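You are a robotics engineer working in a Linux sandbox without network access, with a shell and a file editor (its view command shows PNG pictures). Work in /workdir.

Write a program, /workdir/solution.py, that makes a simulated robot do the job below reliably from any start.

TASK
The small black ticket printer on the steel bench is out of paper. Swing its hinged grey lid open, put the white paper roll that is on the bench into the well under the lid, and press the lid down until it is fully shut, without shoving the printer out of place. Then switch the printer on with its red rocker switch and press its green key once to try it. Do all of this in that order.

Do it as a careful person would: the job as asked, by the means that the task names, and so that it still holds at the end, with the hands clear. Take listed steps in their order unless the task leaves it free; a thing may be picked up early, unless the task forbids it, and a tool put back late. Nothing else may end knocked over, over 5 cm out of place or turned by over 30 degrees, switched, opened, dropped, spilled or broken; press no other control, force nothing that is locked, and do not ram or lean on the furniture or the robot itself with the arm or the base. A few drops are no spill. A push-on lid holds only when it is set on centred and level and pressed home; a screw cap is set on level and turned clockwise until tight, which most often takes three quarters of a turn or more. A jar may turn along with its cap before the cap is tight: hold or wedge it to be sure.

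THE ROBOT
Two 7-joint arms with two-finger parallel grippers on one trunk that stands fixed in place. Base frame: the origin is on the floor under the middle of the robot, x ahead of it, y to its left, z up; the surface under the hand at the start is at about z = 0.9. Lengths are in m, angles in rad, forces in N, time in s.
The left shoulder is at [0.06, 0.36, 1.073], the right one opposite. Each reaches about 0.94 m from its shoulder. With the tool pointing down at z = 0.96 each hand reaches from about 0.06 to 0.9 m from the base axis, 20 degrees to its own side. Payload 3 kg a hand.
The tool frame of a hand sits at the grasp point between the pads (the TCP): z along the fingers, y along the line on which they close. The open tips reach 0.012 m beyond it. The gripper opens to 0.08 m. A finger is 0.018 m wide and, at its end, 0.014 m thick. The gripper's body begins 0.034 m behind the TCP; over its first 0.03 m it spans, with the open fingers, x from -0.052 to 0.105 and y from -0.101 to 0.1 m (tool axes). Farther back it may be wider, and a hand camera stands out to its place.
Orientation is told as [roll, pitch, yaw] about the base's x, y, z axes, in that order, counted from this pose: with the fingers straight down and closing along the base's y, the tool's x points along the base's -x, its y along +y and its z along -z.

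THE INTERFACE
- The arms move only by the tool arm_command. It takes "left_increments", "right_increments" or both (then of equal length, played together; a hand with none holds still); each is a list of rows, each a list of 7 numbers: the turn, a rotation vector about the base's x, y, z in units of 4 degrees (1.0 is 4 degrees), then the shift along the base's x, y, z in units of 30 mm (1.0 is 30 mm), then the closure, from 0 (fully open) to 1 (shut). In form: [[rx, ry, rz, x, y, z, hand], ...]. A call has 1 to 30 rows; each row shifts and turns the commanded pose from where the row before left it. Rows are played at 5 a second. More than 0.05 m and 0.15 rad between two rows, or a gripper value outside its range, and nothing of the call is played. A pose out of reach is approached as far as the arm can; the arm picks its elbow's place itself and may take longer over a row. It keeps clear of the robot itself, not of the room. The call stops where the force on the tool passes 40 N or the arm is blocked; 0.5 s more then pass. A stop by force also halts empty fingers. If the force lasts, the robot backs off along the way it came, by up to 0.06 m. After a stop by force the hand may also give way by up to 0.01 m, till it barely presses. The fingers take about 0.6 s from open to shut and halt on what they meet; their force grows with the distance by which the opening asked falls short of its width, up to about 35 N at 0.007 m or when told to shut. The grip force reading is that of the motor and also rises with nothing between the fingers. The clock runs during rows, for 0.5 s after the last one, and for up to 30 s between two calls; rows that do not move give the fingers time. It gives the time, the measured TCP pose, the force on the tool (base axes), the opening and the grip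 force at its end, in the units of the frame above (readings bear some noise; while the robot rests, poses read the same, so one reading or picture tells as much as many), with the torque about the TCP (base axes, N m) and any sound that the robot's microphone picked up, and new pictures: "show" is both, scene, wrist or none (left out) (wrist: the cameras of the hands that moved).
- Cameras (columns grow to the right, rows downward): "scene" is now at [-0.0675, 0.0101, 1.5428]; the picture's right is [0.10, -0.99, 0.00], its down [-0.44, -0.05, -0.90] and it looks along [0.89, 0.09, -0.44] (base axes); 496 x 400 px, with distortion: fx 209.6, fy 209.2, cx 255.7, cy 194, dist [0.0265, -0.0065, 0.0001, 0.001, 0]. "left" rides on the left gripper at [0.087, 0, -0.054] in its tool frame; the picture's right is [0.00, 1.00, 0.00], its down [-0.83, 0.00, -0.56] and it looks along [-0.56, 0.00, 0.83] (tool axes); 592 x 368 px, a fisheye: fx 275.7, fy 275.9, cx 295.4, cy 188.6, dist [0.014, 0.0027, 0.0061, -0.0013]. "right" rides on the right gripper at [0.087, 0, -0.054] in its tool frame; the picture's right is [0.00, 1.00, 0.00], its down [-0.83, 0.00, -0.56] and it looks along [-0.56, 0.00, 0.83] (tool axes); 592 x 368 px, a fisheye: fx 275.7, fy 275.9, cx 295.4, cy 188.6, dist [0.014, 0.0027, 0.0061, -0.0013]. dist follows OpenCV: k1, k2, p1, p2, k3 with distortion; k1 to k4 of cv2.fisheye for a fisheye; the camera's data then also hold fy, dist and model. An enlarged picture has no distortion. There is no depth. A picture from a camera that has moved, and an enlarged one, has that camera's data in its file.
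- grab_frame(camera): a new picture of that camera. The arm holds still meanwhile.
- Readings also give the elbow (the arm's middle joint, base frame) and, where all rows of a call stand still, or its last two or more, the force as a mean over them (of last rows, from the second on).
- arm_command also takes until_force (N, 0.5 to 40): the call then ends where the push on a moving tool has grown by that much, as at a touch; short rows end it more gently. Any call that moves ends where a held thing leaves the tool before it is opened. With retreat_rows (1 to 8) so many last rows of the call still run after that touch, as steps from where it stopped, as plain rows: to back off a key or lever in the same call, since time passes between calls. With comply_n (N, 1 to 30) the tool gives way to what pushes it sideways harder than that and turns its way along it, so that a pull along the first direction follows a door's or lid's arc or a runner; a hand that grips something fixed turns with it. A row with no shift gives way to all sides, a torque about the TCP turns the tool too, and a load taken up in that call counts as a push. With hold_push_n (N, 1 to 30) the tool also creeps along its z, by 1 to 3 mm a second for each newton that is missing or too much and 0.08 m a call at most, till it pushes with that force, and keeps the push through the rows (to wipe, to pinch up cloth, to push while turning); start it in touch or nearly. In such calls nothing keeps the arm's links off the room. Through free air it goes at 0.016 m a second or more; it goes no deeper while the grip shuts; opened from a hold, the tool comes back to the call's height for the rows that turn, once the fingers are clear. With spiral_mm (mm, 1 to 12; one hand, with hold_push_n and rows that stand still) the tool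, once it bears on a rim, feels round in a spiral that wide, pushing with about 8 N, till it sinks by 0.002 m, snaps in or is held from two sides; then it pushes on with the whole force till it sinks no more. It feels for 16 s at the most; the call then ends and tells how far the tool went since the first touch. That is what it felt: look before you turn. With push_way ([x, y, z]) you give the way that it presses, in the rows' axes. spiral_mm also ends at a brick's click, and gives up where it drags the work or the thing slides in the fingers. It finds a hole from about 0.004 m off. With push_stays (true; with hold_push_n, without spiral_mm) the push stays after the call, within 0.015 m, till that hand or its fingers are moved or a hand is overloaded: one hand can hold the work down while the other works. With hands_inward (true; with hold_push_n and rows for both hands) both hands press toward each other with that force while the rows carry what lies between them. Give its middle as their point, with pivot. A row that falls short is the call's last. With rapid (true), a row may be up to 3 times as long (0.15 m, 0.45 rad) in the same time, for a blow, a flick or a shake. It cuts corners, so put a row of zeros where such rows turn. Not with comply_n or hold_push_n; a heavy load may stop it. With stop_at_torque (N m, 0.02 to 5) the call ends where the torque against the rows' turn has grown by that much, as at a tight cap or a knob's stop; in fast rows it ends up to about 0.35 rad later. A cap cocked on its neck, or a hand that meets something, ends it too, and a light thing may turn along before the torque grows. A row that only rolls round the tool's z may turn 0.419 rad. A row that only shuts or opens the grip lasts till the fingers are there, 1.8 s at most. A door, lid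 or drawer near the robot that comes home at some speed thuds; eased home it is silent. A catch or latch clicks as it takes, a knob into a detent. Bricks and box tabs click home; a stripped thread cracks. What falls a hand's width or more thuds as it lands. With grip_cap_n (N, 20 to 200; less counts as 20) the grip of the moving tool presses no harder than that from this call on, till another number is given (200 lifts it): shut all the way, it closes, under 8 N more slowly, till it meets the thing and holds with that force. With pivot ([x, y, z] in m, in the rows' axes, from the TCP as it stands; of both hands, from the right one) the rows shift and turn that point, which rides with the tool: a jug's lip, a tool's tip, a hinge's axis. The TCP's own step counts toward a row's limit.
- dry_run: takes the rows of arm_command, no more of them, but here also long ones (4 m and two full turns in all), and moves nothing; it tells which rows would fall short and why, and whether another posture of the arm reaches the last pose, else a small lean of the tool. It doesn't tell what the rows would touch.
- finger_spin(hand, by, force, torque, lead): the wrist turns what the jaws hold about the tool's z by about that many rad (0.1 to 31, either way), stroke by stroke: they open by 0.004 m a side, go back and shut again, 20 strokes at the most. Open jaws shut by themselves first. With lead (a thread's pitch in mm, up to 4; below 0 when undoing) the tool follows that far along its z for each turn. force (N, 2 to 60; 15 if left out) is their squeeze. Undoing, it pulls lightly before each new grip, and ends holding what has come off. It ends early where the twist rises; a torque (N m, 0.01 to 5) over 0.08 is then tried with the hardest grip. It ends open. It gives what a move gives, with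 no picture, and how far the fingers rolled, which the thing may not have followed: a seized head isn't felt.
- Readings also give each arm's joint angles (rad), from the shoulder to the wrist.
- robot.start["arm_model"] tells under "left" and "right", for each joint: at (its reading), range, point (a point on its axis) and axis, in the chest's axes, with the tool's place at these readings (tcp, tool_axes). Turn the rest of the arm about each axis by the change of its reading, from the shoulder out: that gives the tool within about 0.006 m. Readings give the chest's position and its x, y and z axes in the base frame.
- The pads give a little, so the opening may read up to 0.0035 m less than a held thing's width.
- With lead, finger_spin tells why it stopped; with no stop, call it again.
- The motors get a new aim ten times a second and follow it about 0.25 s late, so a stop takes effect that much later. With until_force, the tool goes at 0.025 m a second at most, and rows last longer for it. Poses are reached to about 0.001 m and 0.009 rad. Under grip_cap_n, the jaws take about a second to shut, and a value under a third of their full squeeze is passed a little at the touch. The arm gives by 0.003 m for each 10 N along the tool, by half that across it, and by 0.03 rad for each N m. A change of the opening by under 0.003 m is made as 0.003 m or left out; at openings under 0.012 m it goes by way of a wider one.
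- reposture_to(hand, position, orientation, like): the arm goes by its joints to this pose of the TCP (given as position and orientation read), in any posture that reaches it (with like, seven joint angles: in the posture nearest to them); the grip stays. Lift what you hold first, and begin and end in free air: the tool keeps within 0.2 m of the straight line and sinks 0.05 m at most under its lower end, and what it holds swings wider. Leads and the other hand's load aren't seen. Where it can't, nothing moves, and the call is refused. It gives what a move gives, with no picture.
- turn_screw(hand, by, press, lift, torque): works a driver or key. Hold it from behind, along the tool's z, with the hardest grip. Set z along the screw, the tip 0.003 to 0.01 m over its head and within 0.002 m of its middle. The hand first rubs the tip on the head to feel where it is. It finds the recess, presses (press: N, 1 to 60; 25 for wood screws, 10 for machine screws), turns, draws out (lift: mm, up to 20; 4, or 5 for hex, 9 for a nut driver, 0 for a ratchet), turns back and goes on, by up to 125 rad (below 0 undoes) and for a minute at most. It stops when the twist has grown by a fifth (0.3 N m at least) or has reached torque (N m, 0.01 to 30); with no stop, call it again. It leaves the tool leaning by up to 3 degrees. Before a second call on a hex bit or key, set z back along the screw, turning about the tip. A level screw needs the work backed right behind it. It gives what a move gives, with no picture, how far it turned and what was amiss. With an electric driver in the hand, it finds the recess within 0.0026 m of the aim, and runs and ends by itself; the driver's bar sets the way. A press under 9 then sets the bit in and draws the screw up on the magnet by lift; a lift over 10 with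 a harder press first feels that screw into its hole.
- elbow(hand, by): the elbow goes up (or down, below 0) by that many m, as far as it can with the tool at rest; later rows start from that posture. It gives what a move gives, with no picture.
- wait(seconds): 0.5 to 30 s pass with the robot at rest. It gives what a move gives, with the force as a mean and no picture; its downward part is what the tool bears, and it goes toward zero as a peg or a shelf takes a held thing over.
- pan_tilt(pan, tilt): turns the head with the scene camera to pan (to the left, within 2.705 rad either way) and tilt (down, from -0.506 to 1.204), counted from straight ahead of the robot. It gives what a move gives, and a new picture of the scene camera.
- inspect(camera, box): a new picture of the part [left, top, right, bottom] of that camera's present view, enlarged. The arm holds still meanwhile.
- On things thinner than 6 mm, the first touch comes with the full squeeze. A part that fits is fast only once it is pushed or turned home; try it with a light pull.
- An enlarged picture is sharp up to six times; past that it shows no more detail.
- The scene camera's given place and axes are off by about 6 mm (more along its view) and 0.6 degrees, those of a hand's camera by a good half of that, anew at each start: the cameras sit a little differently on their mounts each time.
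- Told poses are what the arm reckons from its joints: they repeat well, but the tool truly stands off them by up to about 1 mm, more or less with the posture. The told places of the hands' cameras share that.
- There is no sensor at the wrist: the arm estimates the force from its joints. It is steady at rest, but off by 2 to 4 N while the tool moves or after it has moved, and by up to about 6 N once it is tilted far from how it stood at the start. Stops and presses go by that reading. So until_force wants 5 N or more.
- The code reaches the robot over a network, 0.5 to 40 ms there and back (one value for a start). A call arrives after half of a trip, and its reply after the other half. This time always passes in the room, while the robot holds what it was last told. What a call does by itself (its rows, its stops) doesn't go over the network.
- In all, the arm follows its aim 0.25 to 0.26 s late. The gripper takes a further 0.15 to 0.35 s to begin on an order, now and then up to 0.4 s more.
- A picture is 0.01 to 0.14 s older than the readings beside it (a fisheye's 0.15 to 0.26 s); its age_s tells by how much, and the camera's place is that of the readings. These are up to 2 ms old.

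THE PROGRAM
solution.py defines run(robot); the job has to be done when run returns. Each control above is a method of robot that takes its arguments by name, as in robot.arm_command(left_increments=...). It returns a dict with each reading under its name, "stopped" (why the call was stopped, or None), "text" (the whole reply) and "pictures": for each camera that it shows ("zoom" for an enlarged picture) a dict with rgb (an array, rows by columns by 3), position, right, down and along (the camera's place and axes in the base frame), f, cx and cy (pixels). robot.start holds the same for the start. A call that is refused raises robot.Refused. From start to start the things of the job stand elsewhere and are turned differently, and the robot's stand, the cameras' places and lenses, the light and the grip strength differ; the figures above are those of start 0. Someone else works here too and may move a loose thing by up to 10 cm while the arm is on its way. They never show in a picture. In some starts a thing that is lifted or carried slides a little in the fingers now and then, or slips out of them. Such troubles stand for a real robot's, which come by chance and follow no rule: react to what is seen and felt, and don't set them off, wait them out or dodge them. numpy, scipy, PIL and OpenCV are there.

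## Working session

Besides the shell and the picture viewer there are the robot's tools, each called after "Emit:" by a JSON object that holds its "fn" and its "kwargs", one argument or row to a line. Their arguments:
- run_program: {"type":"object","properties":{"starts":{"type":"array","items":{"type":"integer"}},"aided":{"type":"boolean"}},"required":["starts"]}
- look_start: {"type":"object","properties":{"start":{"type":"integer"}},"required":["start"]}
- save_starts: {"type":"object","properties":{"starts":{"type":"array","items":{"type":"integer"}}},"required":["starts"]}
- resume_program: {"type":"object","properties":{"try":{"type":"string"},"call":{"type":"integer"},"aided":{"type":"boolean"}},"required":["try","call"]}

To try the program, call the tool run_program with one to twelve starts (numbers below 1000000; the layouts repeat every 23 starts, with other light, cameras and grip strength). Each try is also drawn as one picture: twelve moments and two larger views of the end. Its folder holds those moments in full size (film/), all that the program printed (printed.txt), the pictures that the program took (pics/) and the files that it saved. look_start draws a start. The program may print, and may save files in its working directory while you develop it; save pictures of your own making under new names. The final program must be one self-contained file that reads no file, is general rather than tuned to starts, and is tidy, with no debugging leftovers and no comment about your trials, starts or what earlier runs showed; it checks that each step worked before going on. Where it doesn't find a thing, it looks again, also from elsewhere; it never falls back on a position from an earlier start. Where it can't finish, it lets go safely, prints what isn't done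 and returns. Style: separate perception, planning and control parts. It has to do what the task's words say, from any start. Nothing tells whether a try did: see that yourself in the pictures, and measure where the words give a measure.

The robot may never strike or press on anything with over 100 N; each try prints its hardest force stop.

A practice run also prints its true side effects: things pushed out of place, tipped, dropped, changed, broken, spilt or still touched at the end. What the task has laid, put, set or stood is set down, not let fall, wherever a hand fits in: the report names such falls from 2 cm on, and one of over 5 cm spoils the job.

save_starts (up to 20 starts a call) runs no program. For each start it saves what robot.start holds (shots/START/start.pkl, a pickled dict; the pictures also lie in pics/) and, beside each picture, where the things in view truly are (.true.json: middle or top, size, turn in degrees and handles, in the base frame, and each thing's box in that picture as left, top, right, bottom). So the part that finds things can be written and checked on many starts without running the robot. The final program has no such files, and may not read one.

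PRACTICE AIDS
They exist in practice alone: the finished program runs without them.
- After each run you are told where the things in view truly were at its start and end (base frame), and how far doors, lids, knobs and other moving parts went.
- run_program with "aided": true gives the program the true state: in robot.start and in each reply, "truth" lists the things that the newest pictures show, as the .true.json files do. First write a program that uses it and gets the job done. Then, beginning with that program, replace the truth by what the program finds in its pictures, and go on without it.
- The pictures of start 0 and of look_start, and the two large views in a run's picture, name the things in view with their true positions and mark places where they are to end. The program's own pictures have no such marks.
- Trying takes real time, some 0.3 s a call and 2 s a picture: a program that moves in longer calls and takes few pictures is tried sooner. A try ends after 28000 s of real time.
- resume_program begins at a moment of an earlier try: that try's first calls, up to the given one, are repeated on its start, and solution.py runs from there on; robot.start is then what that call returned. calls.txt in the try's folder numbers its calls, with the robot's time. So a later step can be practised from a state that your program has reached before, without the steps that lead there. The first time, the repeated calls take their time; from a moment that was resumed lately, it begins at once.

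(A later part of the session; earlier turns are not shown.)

```bash
cd /workdir && cat src/d_plan.py
```

```text
# ======================================================================================
# Planning
# ======================================================================================

SIDE = {"left": 1, "right": -1}
UPPER_ARM, FOREARM, FOREARM_SKEW = 0.3266, 0.3928, 12.1 * DEG
WRIST_LENGTH, WRIST_OFFSET = 0.207, 0.088
EASY_STRETCH, DRAG_STRETCH, FULL_STRETCH = 0.69, 0.708, 0.715
STAND_OFF = 0.05
END_GRIP_OFFSET = 0.02
SHIFT_LENGTH = 0.1
WORST_GRASP = 12.0
PRESS_OPENING = 0.024
TAB_PITCH = -28 * DEG
LID_STAYS_UP = 80 * DEG

PALM = lattice((-0.026, 0.026), (-0.101, 0.101), (-0.095, -0.035))
GRIPPER_BODY = np.vstack([
    lattice((-0.024, 0.024), np.linspace(-0.1, 0.1, 11), (-0.036,)),
    lattice((-0.03, 0.03), np.linspace(-0.1, 0.1, 7), (-0.06, -0.085)),
    lattice((-0.052,), (-0.02, 0.02), (-0.036, -0.07)),
    lattice((0.07, 0.101), (-0.022, 0.022), (-0.047, -0.09)),
])
# Spheres: (z in the tool frame, radius), and (back from the wrist, toward the side plate, radius).
NECK_SPHERES = np.array([[-0.13, 0.05], [-0.19, 0.048], [-0.24, 0.048]])
FOREARM_SPHERES = np.array([[0.0, 0.0, 0.052], [0.0, 0.07, 0.052], [0.07, 0.085, 0.04], [0.13, 0.075, 0.04],
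                            [0.18, 0.04, 0.048], [0.23, 0.0, 0.056], [0.3, 0.0, 0.056]])


def other_hand(hand):
    return "left" if hand == "right" else "right"


def shoulder(hand):
    return np.array([0.06, 0.36 * SIDE[hand], 1.073])


def home(hand):
    return make_pose([0.45, 0.34 * SIDE[hand], 1.28])


def across(vectors, axes):
    """The direction of the part of each vector that is square to its axis."""
    return unit(vectors - (vectors * axes).sum(-1, keepdims=True) * axes)


def shifted(poses, shift=(0.0, 0.0, 0.0), back=0.0):
    """Poses moved by a shift and drawn back along the fingers."""
    points = poses[..., :3] + shift - back * tool_axes(poses)[..., 2]
    return np.concatenate([points, poses[..., 3:]], -1)


def holding_at(point, offset, pitch, yaw, lean=0.0):
    """The pose that brings a point of the tool frame to a point of the base frame."""
    pose = make_pose(point, pitch, yaw, lean)
    return shifted(pose, -tool_axes(pose) @ offset)


def stretch(hand, poses):
    """The least distance from shoulder to wrist at which the arm takes these poses."""
    fingers = tool_axes(poses)[..., 2]
    line = poses[..., :3] - WRIST_LENGTH * fingers - shoulder(hand)
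    along = (line * fingers).sum(-1)
    return np.hypot(along, np.linalg.norm(line - along[..., None] * fingers, axis=-1) - WRIST_OFFSET)


def in_reach(hand, pose_at, tilt, limit=EASY_STRETCH, last=-55 * DEG):
    """Tilt the fingers farther forward till pose_at(tilt) is in reach."""
    while tilt > last and stretch(hand, pose_at(tilt)) > limit:
        tilt -= DEG
    return pose_at(tilt)


def arm_shape(hand, poses):
    """With the elbow up: the middles of the forearm's spheres, and the wrist's roll, bend and twist."""
    axes = tool_axes(poses)
    fingers = axes[..., 2]
    flange = poses[..., :3] - WRIST_LENGTH * fingers
    forearm = unit(flange - shoulder(hand) - 0.2 * UP)
    for _ in range(3):
        outward = across(forearm, fingers)
        wrist = flange - WRIST_OFFSET * outward
        line = wrist - shoulder(hand)
        length = np.linalg.norm(line, axis=-1, keepdims=True)
        along = (UPPER_ARM**2 - FOREARM**2 + length**2) / (2 * length)
        raised = across(UP, unit(line))
        bone = unit(line - along * unit(line) - np.sqrt(np.maximum(UPPER_ARM**2 - along**2, 1e-6)) * raised)
        inside = across(-raised, bone)
        forearm = np.cos(FOREARM_SKEW) * bone + np.sin(FOREARM_SKEW) * inside
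    plate = SIDE[hand] * unit(np.cross(fingers, forearm))
    spheres = wrist[:, None] - FOREARM_SPHERES[:, :1] * forearm[:, None] + FOREARM_SPHERES[:, 1:2] * plate[:, None]
    roll = np.arccos(np.clip((across(fingers, forearm) * across(inside, forearm)).sum(-1), -1, 1))
    bend = np.arccos(np.clip((fingers * forearm).sum(-1), -1, 1))
    twist = np.arctan2((outward * axes[..., 1]).sum(-1), (outward * -axes[..., 0]).sum(-1))
    turned = poses[..., YAW] - bearing(line)
    return spheres, roll, bend, turned + wrap(-twist - turned)


def box_distance(points, corners):
    excess = np.maximum(corners.min(0) - points, points - corners.max(0))
    return np.linalg.norm(np.maximum(excess, 0), axis=-1) + np.minimum(excess.max(-1), 0)


def shortfall(value, wanted, span=None):
    """0 down to the wanted value, then rising; 1 at a span below it."""
    return np.maximum((wanted - value) / (span or wanted), 0) ** 2


@dataclass(frozen=True)
class Room:
    """What the arms have to keep clear of. Risks are 0 when well clear and 1 at a touch."""

    bench: Bench
    printer: Printer
    loose_roll: Roll = None

    def printer_distance(self, points):
        local = self.printer.local(points)
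        well = np.maximum(np.abs(local[..., :2] - WELL_FLOOR[:2]).max(-1) - WELL_HALF_WIDTH, WELL_FLOOR[2] - local[..., 2])
        body = np.maximum(box_distance(local, PRINTER_BODY), -well)
        keys = box_distance(local, np.vstack([KEY, ROCKER])) - 0.003
        lid = box_distance((local - HINGE) @ about_y(self.printer.lid), np.vstack([LID, TAB]) * [1, 1, 0.7])
        return np.minimum.reduce([body, keys, lid])

    def gaps(self, points, radii):
        """For each row of spheres, the least gap to each obstacle, with the gap that is wanted."""
        cells = (points - [axis[0] for axis in GRID]) / CELL
        clutter = ndimage.map_coordinates(self.bench.clutter, np.moveaxis(cells, -1, 0), order=1, cval=1.0)
        gaps = [(clutter, 0.03), (self.printer_distance(points), 0.016),
                (self.bench.back + 0.005 - points[..., 0], 0.02), (points[..., 2] - BENCH_Z, 0.012)]
        if self.loose_roll:
            gaps.append((np.linalg.norm(points - self.loose_roll.centre, axis=-1) - 0.04, 0.02))
        return [((gap - radii).min(-1), wanted) for gap, wanted in gaps]

    def crowding(self, points, radius):
        return sum(shortfall(*gap) for gap in self.gaps(points, radius))

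    def collision_risk(self, hand, poses, opening=JAWS_OPEN, load=None):
        """`load` is the middle of a held roll, in the tool frame."""
        axes = tool_axes(poses)
        fingers = [on_finger(np.vstack([FINGERTIP, FINGER_ROOT]), opening, side) for side in (-1, 1)]
        held = np.zeros((0, 3)) if load is None else [load]
        tool = np.vstack([GRIPPER_BODY, *fingers, held, np.outer(NECK_SPHERES[:, 0], UP)])
        points = np.hstack([poses[:, None, :3] + tool @ axes.transpose(0, 2, 1), arm_shape(hand, poses)[0]])
        radii = np.concatenate([[0.038] * len(held), NECK_SPHERES[:, 1], FOREARM_SPHERES[:, 2]])
        gaps = self.gaps(points, np.pad(radii, (points.shape[1] - len(radii), 0)))
        corners = np.vstack([self.printer.at(PRINTER_BODY), self.printer.on_lid(LID, self.printer.lid)])
        poking = box_distance((corners - poses[:, None, :3]) @ axes, PALM).min(-1)
        gaps[1] = np.minimum(gaps[1][0], poking), gaps[1][1]
        return sum(shortfall(*gap) for gap in gaps)

    def risk(self, hand, poses, opening=JAWS_OPEN, load=None):
        return self.collision_risk(hand, poses, opening, load) + awkwardness(hand, poses)


def awkwardness(hand, poses):
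    """0 for an easy arm, 1 at about the limit of its reach or of a joint."""
    _, roll, bend, twist = arm_shape(hand, poses)
    reach = stretch(hand, poses)
    return (0.08 * shortfall(-reach, -0.66, 0.05) + shortfall(-reach, -0.703, 0.014) + shortfall(reach, 0.3, 0.05)
            + shortfall(-roll, -100 * DEG, 40 * DEG) + shortfall(bend, 25 * DEG, 20 * DEG) + shortfall(-bend, -160 * DEG, 30 * DEG)
            + shortfall(-np.abs(twist * SIDE[hand] + 45 * DEG), -145 * DEG, 15 * DEG))


def sample_path(poses, step, turn_step):
    """Poses along straight legs between the given ones, without the first."""
    legs = []
    for start, end in zip(poses, poses[1:]):
        change = end - start
        count = np.ceil(max(np.linalg.norm(change[:3]) / step, np.linalg.norm(change[3:]) / turn_step, 1e-6))
        legs.append(start + np.outer(np.arange(1, count + 1) / count, change))
    return np.vstack(legs)


def plan_transit(room, hand, start, goal, opening=JAWS_OPEN, load=None):
    """The poses to pass through: straight, or over points that are raised and drawn in.
    A load is kept low where that is possible."""
    def via(pose, height, inward):
        toward = unit((shoulder(hand) - pose[:3]) * [1, 1, 0])
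        return shifted(pose, inward * toward + UP * max(BENCH_Z + height - pose[2], 0))

    def cost(route):
        poses = sample_path([start, *route], 0.02, 0.1)
        height = 0.0 if load is None else 0.2 * (poses[:, 2] - BENCH_Z).sum()
        return room.risk(hand, poses, opening, load).sum() + 0.01 * len(poses) + height

    routes = [[goal]]
    for height, first, second in itertools.product((0.075, 0.11, 0.16, 0.22, 0.3), (0.0, 0.1), (0.0, 0.1)):
        out, back = via(start, height, first), via(goal, height, second)
        routes += [[out, goal], [back, goal], [out, back, goal],
                   [out, np.concatenate([out[:3], back[3:]]), back, goal],
                   [out, np.concatenate([back[:3], out[3:]]), back, goal]]
    return min(routes, key=cost)


@dataclass(frozen=True)
class Grasp:
    """A way to get hold of the roll. `use` says what it is good for: "load" it into the well,
    "lay" it down ready for that, "shift" it to a better place, or "drag" it there with one
    fingertip on its top. `offset` is the roll's middle in the tool frame."""

    hand: str
    pose: np.ndarray
    offset: np.ndarray
    width: float
    opening: float
    use: str

    @property
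    def outlook(self):
        """The pose from which the hand's camera sees the roll well."""
        return shifted(self.pose, UP * (0.07 if self.pose[PITCH] < -20 * DEG else 0.03), STAND_OFF + 0.01)


def drag_tip(side):
    return np.array([0.0, -side * JAWS_OPEN / 2, FINGERTIP[:, 2].max()])


def dragging(hand, point, side):
    """The pose with the longest reach: one open finger beyond the other, its tip on a point,
    and the hand's camera to the right (side 1) or to the left (side -1)."""
    yaw = bearing(point - shoulder(hand)) + side * 90 * DEG
    return in_reach(hand, lambda tilt: holding_at(point, drag_tip(side), 0.0, yaw, side * tilt), -10 * DEG, DRAG_STRETCH, -34 * DEG)


def grasp_kinds(roll, hand, main_hand):
    """Kinds of grasp: (cost, use, the roll's width between the pads, poses to choose from)."""
    def poses(pitch, yaws, rise, short):
        """With the TCP over the roll's middle by `rise`, and `short` of it."""
        yaws = wrap(yaws + SIDE[hand] * 60 * DEG) - SIDE[hand] * 60 * DEG
        return np.array([make_pose(roll.centre + rise * UP + short * np.sign(pitch) * level(yaw), pitch, yaw) for yaw in yaws])

    diameter = 2 * ROLL_RADIUS
    if roll.floor == BENCH_Z:
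        inward = level(bearing(shoulder(hand) - roll.centre))
        for short in (0.0, 0.006, 0.012):
            both = np.array([dragging(hand, roll.top + short * inward, side) for side in (-1, 1)])
            yield 1.2 + roll.lying + 25 * short, "drag", diameter, both
    if not roll.lying:
        yaws = np.arange(0, 360, 5) * DEG
        for (pitch, rise, cost), short in itertools.product(((-41, 0.015, 0.0), (-41, 0.022, 0.3), (-47, 0.022, 0.3), (57, 0.018, 0.4)), (0.003, 0.008)):
            yield cost + 30 * short, "lay", diameter, poses(pitch * DEG, yaws, rise, short)
        for pitch, short in itertools.product(np.array([-8, -18, -26, -33, 20, 35, 48]) * DEG, (0.0, 0.008)):
            yield 1.0 + 20 * short, "shift", diameter, poses(pitch, yaws, 0.024, short)
        return
    ends = roll.heading + np.array([90, 270]) * DEG
    for pitch in np.array([-8, -20, -32, -42, 10, 25, 40, 52]) * DEG:
        use, cost = ("load", 0.0) if hand == main_hand else ("lay", 1.2)
        tilt = abs(pitch + 8 * DEG) / 2
        yield cost + tilt, use, ROLL_LENGTH, poses(pitch, ends, END_GRIP_OFFSET * np.cos(pitch), END_GRIP_OFFSET * abs(np.sin(pitch)))
        for short in (0.0, 0.012):
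            yield 1.4 + tilt + 20 * short, "lay", diameter, poses(pitch, ends + 90 * DEG, 0.007, short)


def likeness(poses, other):
    """1 for poses that are the same as another, falling to 0 for those that are not like it."""
    change = (poses - other) / np.repeat([0.03, 12 * DEG], 3)
    return np.exp(-(change**2).sum(-1))


def plan_grasp(room, roll, main_hand, hands=SIDE, failed=()):
    """The best grasp of the roll that is not too like one that has failed, or None."""
    kinds = [(*kind, hand) for hand in hands for kind in grasp_kinds(roll, hand, main_hand)]
    least, best = WORST_GRASP, None
    for cost, use, width, poses, hand in sorted(kinds, key=lambda kind: kind[0]):
        poses = poses[stretch(hand, poses) <= FULL_STRETCH]
        if cost > least or not len(poses):
            continue
        cost += 0.1 * np.abs(poses[:, YAW]) + 0.3 * (hand != main_hand)
        cost += sum(1.5 * likeness(poses, grasp.pose) for grasp in failed if grasp.hand == hand)
        for opening in (JAWS_OPEN,) if use == "drag" else (JAWS_OPEN, width + 0.012):
            risk = room.risk(hand, poses, opening) + 0.5 * room.risk(hand, shifted(poses, back=STAND_OFF), opening)
            costs = cost + 3 * risk + 0.15 * (opening < JAWS_OPEN)
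            if costs.min() < least:
                least, pose = costs.min(), poses[np.argmin(costs)]
                best = Grasp(hand, pose, (roll.centre - pose[:3]) @ tool_axes(pose), width, opening, use)
    return best


def plan_shift(room, grasp, roll):
    """The poses that take the roll, as it is, a little nearer to the open part of the bench,
    and the roll as it is then."""
    def moved(shift):
        if grasp.use != "drag":
            return shifted(grasp.pose, shift)
        side = -np.sign(grasp.pose[LEAN])
        return dragging(grasp.hand, on_tool(grasp.pose, drag_tip(side)) + shift, side)

    if roll.floor == BENCH_Z:
        shifts = SHIFT_LENGTH * level(np.arange(0, 360, 15) * DEG)[:, None] * np.linspace(0.25, 1, 4)[:, None]
    else:
        shifts = (ready_places(room) - [roll.x, roll.y, roll.floor])[:, None]
    paths = np.array([[moved(shift) for shift in way] for way in shifts])
    centres = roll.centre + shifts
    cost = room.risk(grasp.hand, paths.reshape(-1, 6), grasp.opening).reshape(len(paths), -1).mean(1)
    cost += room.crowding(centres, ROLL_RADIUS) + np.linalg.norm(centres[:, -1] - open_place(room.printer), axis=1)
    best = np.argmin(cost)
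    return paths[best], Roll(*centres[best, -1, :2], roll.heading, roll.lying)


def open_place(printer):
    return printer.at([-0.2, 0.12, 0.0])


def ready_places(room):
    ys = np.arange(max(room.bench.right + 0.15, -0.3), min(room.bench.left - 0.15, 0.3), 0.02)
    return lattice(np.arange(0.42, 0.66, 0.02), ys, (BENCH_Z,))


def plan_lay(room, grasp, roll, main_hand):
    """Where and how to lay the roll down with its axis along the printer's hinge."""
    pitch, yaw = grasp.pose[PITCH], room.printer.yaw
    if not roll.lying:
        pitch -= np.sign(pitch) * 90 * DEG
    if grasp.width == ROLL_LENGTH:
        pitch = -8 * DEG
    else:
        yaw += SIDE[grasp.hand] * np.sign(pitch) * 90 * DEG
    centres = ready_places(room) + ROLL_RADIUS * UP
    poses = np.array([holding_at(centre, grasp.offset, pitch, yaw) for centre in centres])
    retakes = np.array([holding_at(centre, END_GRIP_OFFSET * UP, -8 * DEG, room.printer.yaw) for centre in centres])
    cost = room.risk(grasp.hand, poses) + room.risk(main_hand, retakes)
    cost += room.crowding(centres[:, None] + 0.05 * UP, 0.06)
    cost += 0.3 * np.linalg.norm(centres - open_place(room.printer), axis=1) + 0.1 * np.linalg.norm(centres - roll.centre, axis=1)
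    best = np.argmin(cost)
    return poses[best, None], Roll(*centres[best, :2], room.printer.yaw + 90 * DEG, True)


def facing(printer, point, pitch):
    """The pose at a point with the jaws along the printer's hinge."""
    return make_pose(point, pitch, printer.yaw)


def main_hand_for(printer):
    return min(SIDE, key=lambda hand: stretch(hand, facing(printer, printer.at(HINGE), 0.0)))


def printer_outlook(hand, printer):
    return in_reach(hand, lambda pitch: facing(printer, printer.at([-0.012, 0.0, 0.235]), pitch), -10 * DEG)


def display_outlook(printer):
    return facing(printer, printer.at([-0.1, 0.0, 0.14]), -15 * DEG)


def plan_load(hand, printer, offset):
    """Poses that bring the roll in from the side, clear of the keys: beside the well, over it,
    just above its floor, and on it."""
    places = ([-0.04, 0.125 * -SIDE[hand], 0.08], [0.0, 0.0, 0.083], [0.0, 0.0, 0.018], [0.0, 0.0, 0.0])
    middles = printer.at(WELL_FLOOR + UP * ROLL_RADIUS + places)
    return [in_reach(hand, lambda pitch: holding_at(middle, offset, pitch, printer.yaw), -8 * DEG) for middle in middles]


def plan_swing(hand, printer, first, last):
    """Poses that hold the lid's tab by its sides from one angle to another. The hand tilts with
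    the lid as far as its reach allows; from there on the tab turns between the pads."""
    def pinch(angle, pitch):
        turned = angle - (pitch - TAB_PITCH)
        return shifted(facing(printer, printer.on_lid([-0.119 - 0.0046 * turned, 0.0, 0.015], angle), pitch), back=0.005)

    upright = in_reach(hand, lambda pitch: pinch(LID_STAYS_UP, pitch), -12 * DEG)[PITCH]
    angles = np.linspace(first, last, int(abs(last - first) / (2.5 * DEG)) + 2)
    return [pinch(angle, min(TAB_PITCH + angle, upright)) for angle in angles]


def plan_push_back(printer):
    """Poses in which the shut fingers push the raised lid's underside until it is fully open."""
    angles = np.linspace(LID_STAYS_UP - 17 * DEG, LID_FULLY_OPEN - 4 * DEG, 9)
    return [facing(printer, printer.on_lid([-0.1, 0.0, -0.012], angle), -35 * DEG) for angle in angles]


def plan_draw_forward(hand, printer):
    """Poses in which the fingers, astride the tab, reach over the open lid's edge and draw it
    forward to where the tab can be pinched."""
    def hook(radius, angle):
        point = printer.on_lid([-radius, 0.0, 0.022], angle)
        return in_reach(hand, lambda pitch: facing(printer, point, pitch), -45 * DEG + (LID_FULLY_OPEN - angle) / 2)

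    angles = np.linspace(LID_FULLY_OPEN, LID_STAYS_UP - 4 * DEG, 5)
    return [hook(0.155, LID_STAYS_UP - 10 * DEG), hook(0.145, LID_FULLY_OPEN), *(hook(0.124, angle) for angle in angles)]


def plan_press(hand, printer, point, pitch):
    """The pose that puts a fingertip on a point of the printer, with the other finger outside it.
    On the printer's middle line both fingers press."""
    tip = np.array([0.0, -np.sign(point[1]) * (PRESS_OPENING / 2 + 0.007), FINGERTIP[:, 2].max()])
    return in_reach(hand, lambda pitch: holding_at(printer.at(point), tip, pitch, printer.yaw), pitch)
```

```bash
cd /workdir && cat src/e_arms.py dev/z_dev.py; cat dev/log.sh; bash dev/log.sh 018_start355 | head -70
```

```text
# ======================================================================================
# Control
# ======================================================================================

QUICK, SLOW, CREEP = 0.04, 0.015, 0.005  # the length of a row
ROW_SHIFT, ROW_TURN, CALL_ROWS = 0.03, 4 * DEG, 30


class Trouble(Exception):
    """A step of the job can't be done."""


class Arms:
    """Moves the hands through poses, works their jaws and takes pictures."""

    def __init__(self, robot):
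        self.robot = robot
        self.reading = robot.start
        self.pose = {hand: np.zeros(6) for hand in SIDE}
        self.opening = {hand: self.width(hand) for hand in SIDE}
        self.mount = {}
        for hand in SIDE:
            self.resync(hand)
            self.mount[hand] = calibrate_mount(robot.start["pictures"][hand], self.measured(hand), self.width(hand))

    def measured(self, hand):
        return np.array([*self.reading[f"{hand}_position"], *self.reading[f"{hand}_orientation"]])

    def width(self, hand):
        return self.reading[f"{hand}_gripper_width"]

    def holds(self, hand, width):
        return -0.009 < self.width(hand) - width < 0.005

    def heard_click(self):
        return "click" in self.reading["text"]

    def resync(self, hand):
        """Take the pose where the hand is as the one that further rows start from."""
        pose, yaw = self.measured(hand), self.pose[hand][YAW]
        pose[YAW] = yaw + wrap(pose[YAW] - yaw)
        self.pose[hand] = pose

    def increments(self, hand, poses):
        path = np.vstack([self.pose[hand], poses])
        axes = tool_axes(path)
        turns = Rotation.from_matrix(axes[1:] @ axes[:-1].transpose(0, 2, 1)).as_rotvec()
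        shifts = np.diff(path[:, :3], axis=0)
        closure = np.full(len(poses), np.clip(1 - self.opening[hand] / JAWS_OPEN, 0, 1))
        return {f"{hand}_increments": np.column_stack([turns / ROW_TURN, shifts / ROW_SHIFT, closure]).tolist()}

    def can_follow(self, hand, poses):
        path = sample_path([self.pose[hand], *poses], 0.04, 0.14)
        path = path[np.linspace(0, len(path) - 1, min(len(path), CALL_ROWS)).round().astype(int)]
        return "every row is in reach" in self.robot.dry_run(**self.increments(hand, path))["text"]

    def move(self, hand, *poses, step=QUICK, touch=None):
        """Go through some poses. False if a touch, a lost load or the arm's reach ended it early."""
        path = sample_path([self.pose[hand], *poses, poses[-1]], step, min(6 * step, 0.13))
        guard = {} if touch is None else {"until_force": touch}
        for part in np.array_split(path, -(-len(path) // CALL_ROWS)):
            self.reading = self.robot.arm_command(**self.increments(hand, part), **guard)
            self.pose[hand] = part[-1]
            if self.reading["stopped"] or "out of reach" in self.reading["text"]:
                self.resync(hand)
                return False
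        return True

    def correct_drift(self, hand):
        if np.linalg.norm(self.measured(hand)[:3] - self.pose[hand][:3]) > 0.002:
            self.resync(hand)

    def reposture(self, hand, pose):
        """Go to a pose by the joints, to the posture that is most like the one at the start."""
        self.reading = self.robot.reposture_to(hand=hand, position=pose[:3].tolist(), orientation=pose[3:].tolist(),
                                               like=list(self.robot.start[f"{hand}_joint angles"]))
        self.pose[hand] = pose
        self.resync(hand)

    def wait(self, seconds):
        self.reading = self.robot.wait(seconds=seconds)

    def grip(self, hand, opening, force=200):
        if abs(opening - self.opening[hand]) > 0.001:
            self.opening[hand] = opening
            self.reading = self.robot.arm_command(**self.increments(hand, self.pose[hand][None]), grip_cap_n=force)

    def view(self, camera, picture):
        if camera not in SIDE:
            return View(picture)
        view = View(picture, self.mount[camera])
        view.ignore_fingers(self.measured(camera), self.width(camera))
        return view

    def look(self, camera):
        return self.view(camera, self.robot.grab_frame(camera=camera)["pictures"][camera])

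    def first_views(self):
        return {camera: self.view(camera, picture) for camera, picture in self.robot.start["pictures"].items()}




# ---- development log ----
import time as _time, pickle as _pickle, functools as _ft, traceback as _tb
_print=print; _logf=open('log.txt','w')
def print(*a):
    _print(*a,file=_logf,flush=True)
    if str(a[0]).startswith(('The roll','Stopped','Not done','Traceback')): _print(*a)
_SHORT={'ticket paper roll':'roll','ticket printer':'prn','printer lid':'lid','measuring jug':'jug','printer power switch':'sw','green print key':'key'}
_seen={}
def _truth(r):
    out=[]
    for t in r.get('truth',[]) or []:
        n=_SHORT.get(t['name'])
        if not n: continue
        v=t['now'] if 'now' in t else (t['centre'],t.get('yaw'),t.get('tilt'))
        if _seen.get(n)!=v: out.append('%s=%s'%(n,v))
        _seen[n]=v
    return ' TRUE '+' '.join(out) if out else ''
def _swivel(h,r):
    ax=Rotation.from_euler('xyz',r[h+'_orientation']).as_matrix()@TOOL_DOWN
    e=np.array(r[h+'_elbow'])-shoulder(h); fl=np.array(r[h+'_position'])-.207*ax[:,2]-shoulder(h)
    w=fl-.088*across(unit(fl-e),ax[:,2]); n=unit(w); up=across(UP,n)
    return np.degrees(np.arctan2(e@np.cross(up,n)*SIDE[h],e@up))
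class _Proxy:
    def __init__(s,r): s.r=r; s.start=r.start; s.Refused=r.Refused; s.n=0
    def __getattr__(s,name):
        f=getattr(s.r,name)
        def g(**k):
            r=f(**k); s.n+=1
            if name=='dry_run':
                if 'every row is in reach' not in r['text']: print('  #%d dry'%s.n,r['text'][:500].replace('\n',' '))
                return r
            if 't' not in r or 'right_position' not in r:
                print('  #%d %s %s%s'%(s.n,name,k.get('camera',''),_truth(r))); return r
            h=k.get('hand') or ('left' if 'left_increments' in k else 'right')
            note=' '.join(l for l in r['text'].split('\n') if 'out of reach' in l or 'heard' in l.lower())
            print('  #%d %s %s%s t%.0f p%s o%s F%s w%.4f sw%.0f q%s %s %s%s'%(s.n,name[:3],h[0],len(k.get(h+'_increments',[])),r['t'],r[h+'_position'],np.degrees(r[h+'_orientation']).round().astype(int).tolist(),
                  np.round(r[h+'_force']).astype(int).tolist(),r[h+'_gripper_width'],_swivel(h,r),np.round(r[h+'_joint angles'],1).tolist()[3:],(r['stopped'] or '')[:110],note[:120],_truth(r)))
            return r
        return g
def _fmt(v):
    if isinstance(v,Printer): return 'Printer(%.4f %.4f yaw %.1f lid %.0f)'%(v.x,v.y,v.yaw/DEG,v.lid/DEG)
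    if isinstance(v,Roll): return 'Roll(%.4f %.4f %s floor %.3f)'%(v.x,v.y,'lying %.0f'%(v.heading/DEG%180) if v.lying else 'standing',v.floor)
    if isinstance(v,Grasp): return 'Grasp(%s %s %s %s open %.3f)'%(v.hand,v.use,v.pose[:3].round(3).tolist(),(v.pose[3:]/DEG).round().astype(int).tolist(),v.opening)
    if isinstance(v,Bench): return 'Bench(%.2f %.2f %.2f)'%(v.back,v.right,v.left)
    if isinstance(v,(tuple,list)): return '['+', '.join(map(_fmt,v[:1 if isinstance(v,list) else 2]))+']'
    if isinstance(v,np.ndarray): return str(v.round(3).tolist())[:60]
    if isinstance(v,(float,np.floating)): return '%.4f'%v
    return str(v)[:40]
_os=outline_shows
def outline_shows(view,roll):
    a,b=edge_support(view,"any",silhouette(view,roll.rims()),0.003); print('> outline %.2f'%(a/max(b,1e-6))); return _os(view,roll)
def _trace(name,extra=None):
    f=globals()[name]
    def g(*a,**k):
        r=f(*a,**k); print('>',name,_fmt(r),extra(r,*a) if extra and r else ''); return r
    globals()[name]=g
_trace('find_printer',lambda r,v:'support %.2f'%printer_support(v,r,.003)); _trace('find_roll',lambda r,v,*a:'score %.2f'%roll_score(v,r))
for _n in('map_bench','plan_grasp','lettering_shows'): _trace(_n)
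def _method(name):
    f=getattr(Job,name)
    def g(self,*a,**k):
        print('==',name,*map(_fmt,a)); r=f(self,*a,**k)
        if r is not None and not isinstance(r,View): print('== end',name,_fmt(r))
        return r
    setattr(Job,name,g)
for _n in 'survey ready_roll open_lid load_roll shut_lid switch_on print_ticket withdraw take_roll move_roll put_in_well search_roll search_printer press swing_lid set_down'.split(): _method(_n)
_mb=map_bench
def map_bench(views,printer,roll):
    b=_mb(views,printer,roll); _pickle.dump((vars(printer),roll and vars(roll),vars(b)),open('world.pkl','wb')); return b
_look=Arms.look
def _look2(self,camera):
    v=_look(self,camera); n=self.robot.n
    if camera in SIDE: _pickle.dump(dict(mount=self.mount[camera],measured=self.measured(camera),width=self.width(camera),truth=dict(_seen)),open('look_%03d.pkl'%n,'wb'))
    return v
Arms.look=_look2
_run=run
def run(robot):
    print(_truth(robot.start))
    try: _run(_Proxy(robot))
    except Exception: print(_tb.format_exc())
cut -c1-330 /workdir/runs/$1/log.txt | sed 's/stopped in row/ST/; s/the force on the tool changed by as much as was asked; the commanded pose now.\{0,3\}/touch/; s/ (\(left\|right\) hand)//; s/, /,/g' | if [ "$2" = all ]; then cat; else grep -v "^  #.*[0-9]\]  $\|grab_frame [a-z]*$\|^== end"; fi
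 TRUE lid=-0.0 roll=([0.54,-0.067,0.93],-44.0,0) sw=8.0 key=-0.0 jug=([0.57,0.235,0.972],-110.0,0)
== survey
> find_printer Printer(0.7450 -0.1609 yaw -0.2 lid 0) support 0.90
> find_roll Roll(0.5378 -0.0670 standing floor 0.900) score 1.23
> map_bench Bench(0.98 -0.38 0.69) 
== ready_roll
> plan_grasp Grasp(right lay [0.537,-0.07,0.945] [0,-41,70] open 0.080) 
== take_roll Grasp(right lay [0.537,-0.07,0.945] [0,-41,70] open 0.080)
  #6 arm r12 t9 p[0.523,-0.1062,1.0599] o[0,-41,70] F[-4,-1,0] w0.0799 sw5 q[2.5,0.9,0.5,-1.5]   TRUE prn=([0.747,-0.16,0.937],-90.0,0)
> find_roll Roll(0.5469 -0.0450 lying 170 floor 0.900) score 0.61
> plan_grasp Grasp(right load [0.548,-0.042,0.947] [0,10,80] open 0.080) 
== open_lid
> find_printer Printer(0.7462 -0.1613 yaw -0.5 lid 0) support 0.88
== swing_lid [[0.725,-0.161,0.994,0.0,-0.489,-0.008]]
  #16 arm r17 t23 p[0.7634,-0.1612,1.0704] o[0,-18,-1] F[0,0,-6] w0.0439 sw-8 q[1.6,0.1,0.8,0.3]   TRUE lid=40.6 prn=([0.747,-0.161,0.937],-90.0,0)
  #17 arm r17 t27 p[0.8373,-0.1608,1.1049] o[0,-18,0] F[-3,0,-6] w0.0437 sw-12 q[1.1,0.1,1.1,0.2]   TRUE lid=78.7 prn=([0.748,-0.16,0.937],-90.0,0)
  #23 arm r23 t37 p[0.8447,-0.1603,1.0749] o[0,-35,-1] F[-1,2,0] w0.0000 sw-10 q[1.5,-0.0,0.5,0.3]   TRUE lid=97.3
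> find_printer Printer(0.7453 -0.1607 yaw -0.3 lid 93) support 1.00
== load_roll
> plan_grasp Grasp(right load [0.548,-0.042,0.947] [0,10,80] open 0.080) 
== take_roll Grasp(right load [0.548,-0.042,0.947] [0,10,80] open 0.080)
> find_roll Roll(0.5401 -0.0687 standing floor 0.900) score 1.23
> plan_grasp Grasp(right lay [0.537,-0.068,0.945] [0,-41,-5] open 0.080) 
== take_roll Grasp(right lay [0.537,-0.068,0.945] [0,-41,-5] open 0.080)
> find_roll Roll(0.5364 -0.0668 standing floor 0.900) score 1.20
> plan_grasp Grasp(right lay [0.535,-0.07,0.945] [0,-41,70] open 0.080) 
> outline 0.75
  #39 arm r1 t60 p[0.5355,-0.0705,0.9458] o[0,-41,70] F[-2,0,-2] w0.0533 sw33 q[2.5,-0.0,0.0,-0.9]   TRUE roll=([0.537,-0.066,0.93],-44.0,0)
== move_roll Grasp(right lay [0.535,-0.07,0.945] [0,-41,70] open 0.080)
  #40 arm r4 t61 p[0.5351,-0.0709,0.9754] o[0,-41,70] F[-2,0,-4] w0.0533 sw32 q[2.5,-0.0,0.1,-0.9]   TRUE roll=([0.537,-0.066,0.96],-44.0,0)
  #42 arm r29 t68 p[0.5203,-0.0657,0.9525] o[0,49,-90] F[-4,0,-3] w0.0533 sw-7 q[2.3,1.4,0.9,0.9]   TRUE roll=([0.52,-0.05,0.948],180.0,90)
== set_down right [0.52,-0.065,0.93,0.0,0.855,-1.576]
  #43 arm r9 t70 p[0.5207,-0.0657,0.9313] o[0,49,-91] F[-3,0,-2] w0.0533 sw-10 q[2.3,1.5,0.9,0.9] ST 8: touch TRUE roll=([0.521,-0.05,0.927],179.0,90)
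  #44 arm r1 t71 p[0.5207,-0.0657,0.9313] o[0,49,-91] F[-3,0,-2] w0.0799 sw-10 q[2.3,1.5,0.9,0.9]   TRUE roll=([0.522,-0.05,0.927],179.0,90)
> find_roll Roll(0.5220 -0.0477 lying 89 floor 0.900) score 0.99
> plan_grasp Grasp(right load [0.519,-0.048,0.947] [0,-8,-1] open 0.080) 
== take_roll Grasp(right load [0.519,-0.048,0.947] [0,-8,-1] open 0.080)
> find_roll Roll(0.5201 -0.0499 lying 89 floor 0.900) score 1.00
> plan_grasp Grasp(right load [0.517,-0.05,0.947] [0,-8,-1] open 0.080) 
> outline 1.00
== put_in_well Grasp(right load [0.517,-0.05,0.947] [0,-8,-1] open 0.080)
  #55 arm r4 t84 p[0.5172,-0.0498,0.9764] o[0,-8,0] F[0,-2,-2] w0.0598 sw-5 q[2.3,-0.0,0.7,0.6]   TRUE roll=([0.522,-0.05,0.957],179.0,90)
  #57 arm r7 t86 p[0.7402,-0.0363,1.0368] o[0,-8,0] F[-1,-1,-1] w0.0598 sw-24 q[1.3,0.4,1.1,0.3]   TRUE roll=([0.745,-0.036,1.018],179.0,90)
  #58 arm r15 t90 p[0.7799,-0.1607,0.9752] o[0,-8,0] F[-1,2,-2] w0.0598 sw-24 q[1.4,0.4,1.0,0.1]   TRUE roll=([0.785,-0.161,0.956],179.0,90)
== set_down right [0.781,-0.161,0.958,0.0,-0.14,-0.005]
  #59 arm r8 t92 p[0.7803,-0.161,0.9568] o[0,-8,0] F[-1,1,0] w0.0598 sw-24 q[1.4,0.4,1.0,0.1] ST 7: touch TRUE lid=97.4 roll=([0.785,-0.161,0.938],179.0,90)
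  #60 arm r1 t93 p[0.7801,-0.1611,0.9579] o[0,-8,0] F[-1,0,2] w0.0653 sw-23 q[1.4,0.4,1.0,0.1]   TRUE lid=97.6 roll=([0.788,-0.161,0.938],180.0,90) prn=([0.748,-0.161,0.937],-90.0,0)
== search_roll
> find_printer Printer(0.7471 -0.1598 yaw -0.5 lid 94) support 0.99
> find_roll Roll(0.7863 -0.1610 lying 90 floor 0.911) score 0.99
== shut_lid
  #69 arm r21 t105 p[0.8384,-0.1601,1.1004] o[0,-33,0] F[-2,-1,0] w0.0679 sw-23 q[1.4,0.3,0.6,0.1]   TRUE lid=79.9
== swing_lid [[0.839,-0.161,1.105,0.0,-0.314,-0.009]]
  #71 arm r1 t110 p[0.8387,-0.1613,1.1045] o[0,-18,0] F[0,-2,0] w0.0437 sw-25 q[1.0,0.4,1.1,0.1]   TRUE lid=80.0
  #72 arm r17 t114 p[0.7598,-0.1604,1.0679] o[0,-18,0] F[0,1,2] w0.0437 sw-19 q[1.6,0.3,0.8,0.1]   TRUE lid=38.0 prn=([0.748,-0.16,0.937],-90.0,0)
  #73 arm r16 t117 p[0.7252,-0.1604,0.9987] o[0,-26,0] F[-4,0,1] w0.0439 sw-16 q[1.9,0.3,0.4,0.2]   TRUE lid=1.1 roll=([0.789,-0.161,0.938],180.0,90)
  #74 arm r1 t119 p[0.7251,-0.1605,0.9984] o[0,-26,0] F[0,0,1] w0.0659 sw-16 q[1.9,0.3,0.4,0.2]  heard: click TRUE lid=-0.0
> find_printer Printer(0.7477 -0.1611 yaw -1.2 lid 0) support 0.88
== press [0.008,0.0,0.082] -0.2618 0.0050 14
> find_printer Printer(0.7471 -0.1610 yaw -1.1 lid 0) support 0.91
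== switch_on
== press [-0.055,0.035,0.078] 0.1745 0.0030 11
  #92 arm r7 t138 p[0.6949,-0.1069,0.9886] o[0,10,-1] F[-4,0,7] w0.0236 sw-20 q[1.4,0.4,1.4,0.2]  heard: click TRUE sw=-8.0
> lettering_shows True 
== print_ticket
== press [-0.063,-0.03,0.078] 0.0000 0.0080 15
  #100 arm r9 t146 p[0.6828,-0.2103,0.9854] o[0,0,-1] F[-4,-1,7] w0.0236 sw-17 q[1.8,0.3,1.0,0.0]  heard: click TRUE key=0.004
  #101 arm r4 t147 p[0.6824,-0.2094,1.0142] o[0,0,-1] F[0,1,1] w0.0236 sw-17 q[1.8,0.3,1.1,0.1]   TRUE key=-0.0
> lettering_shows True 
== withdraw
```

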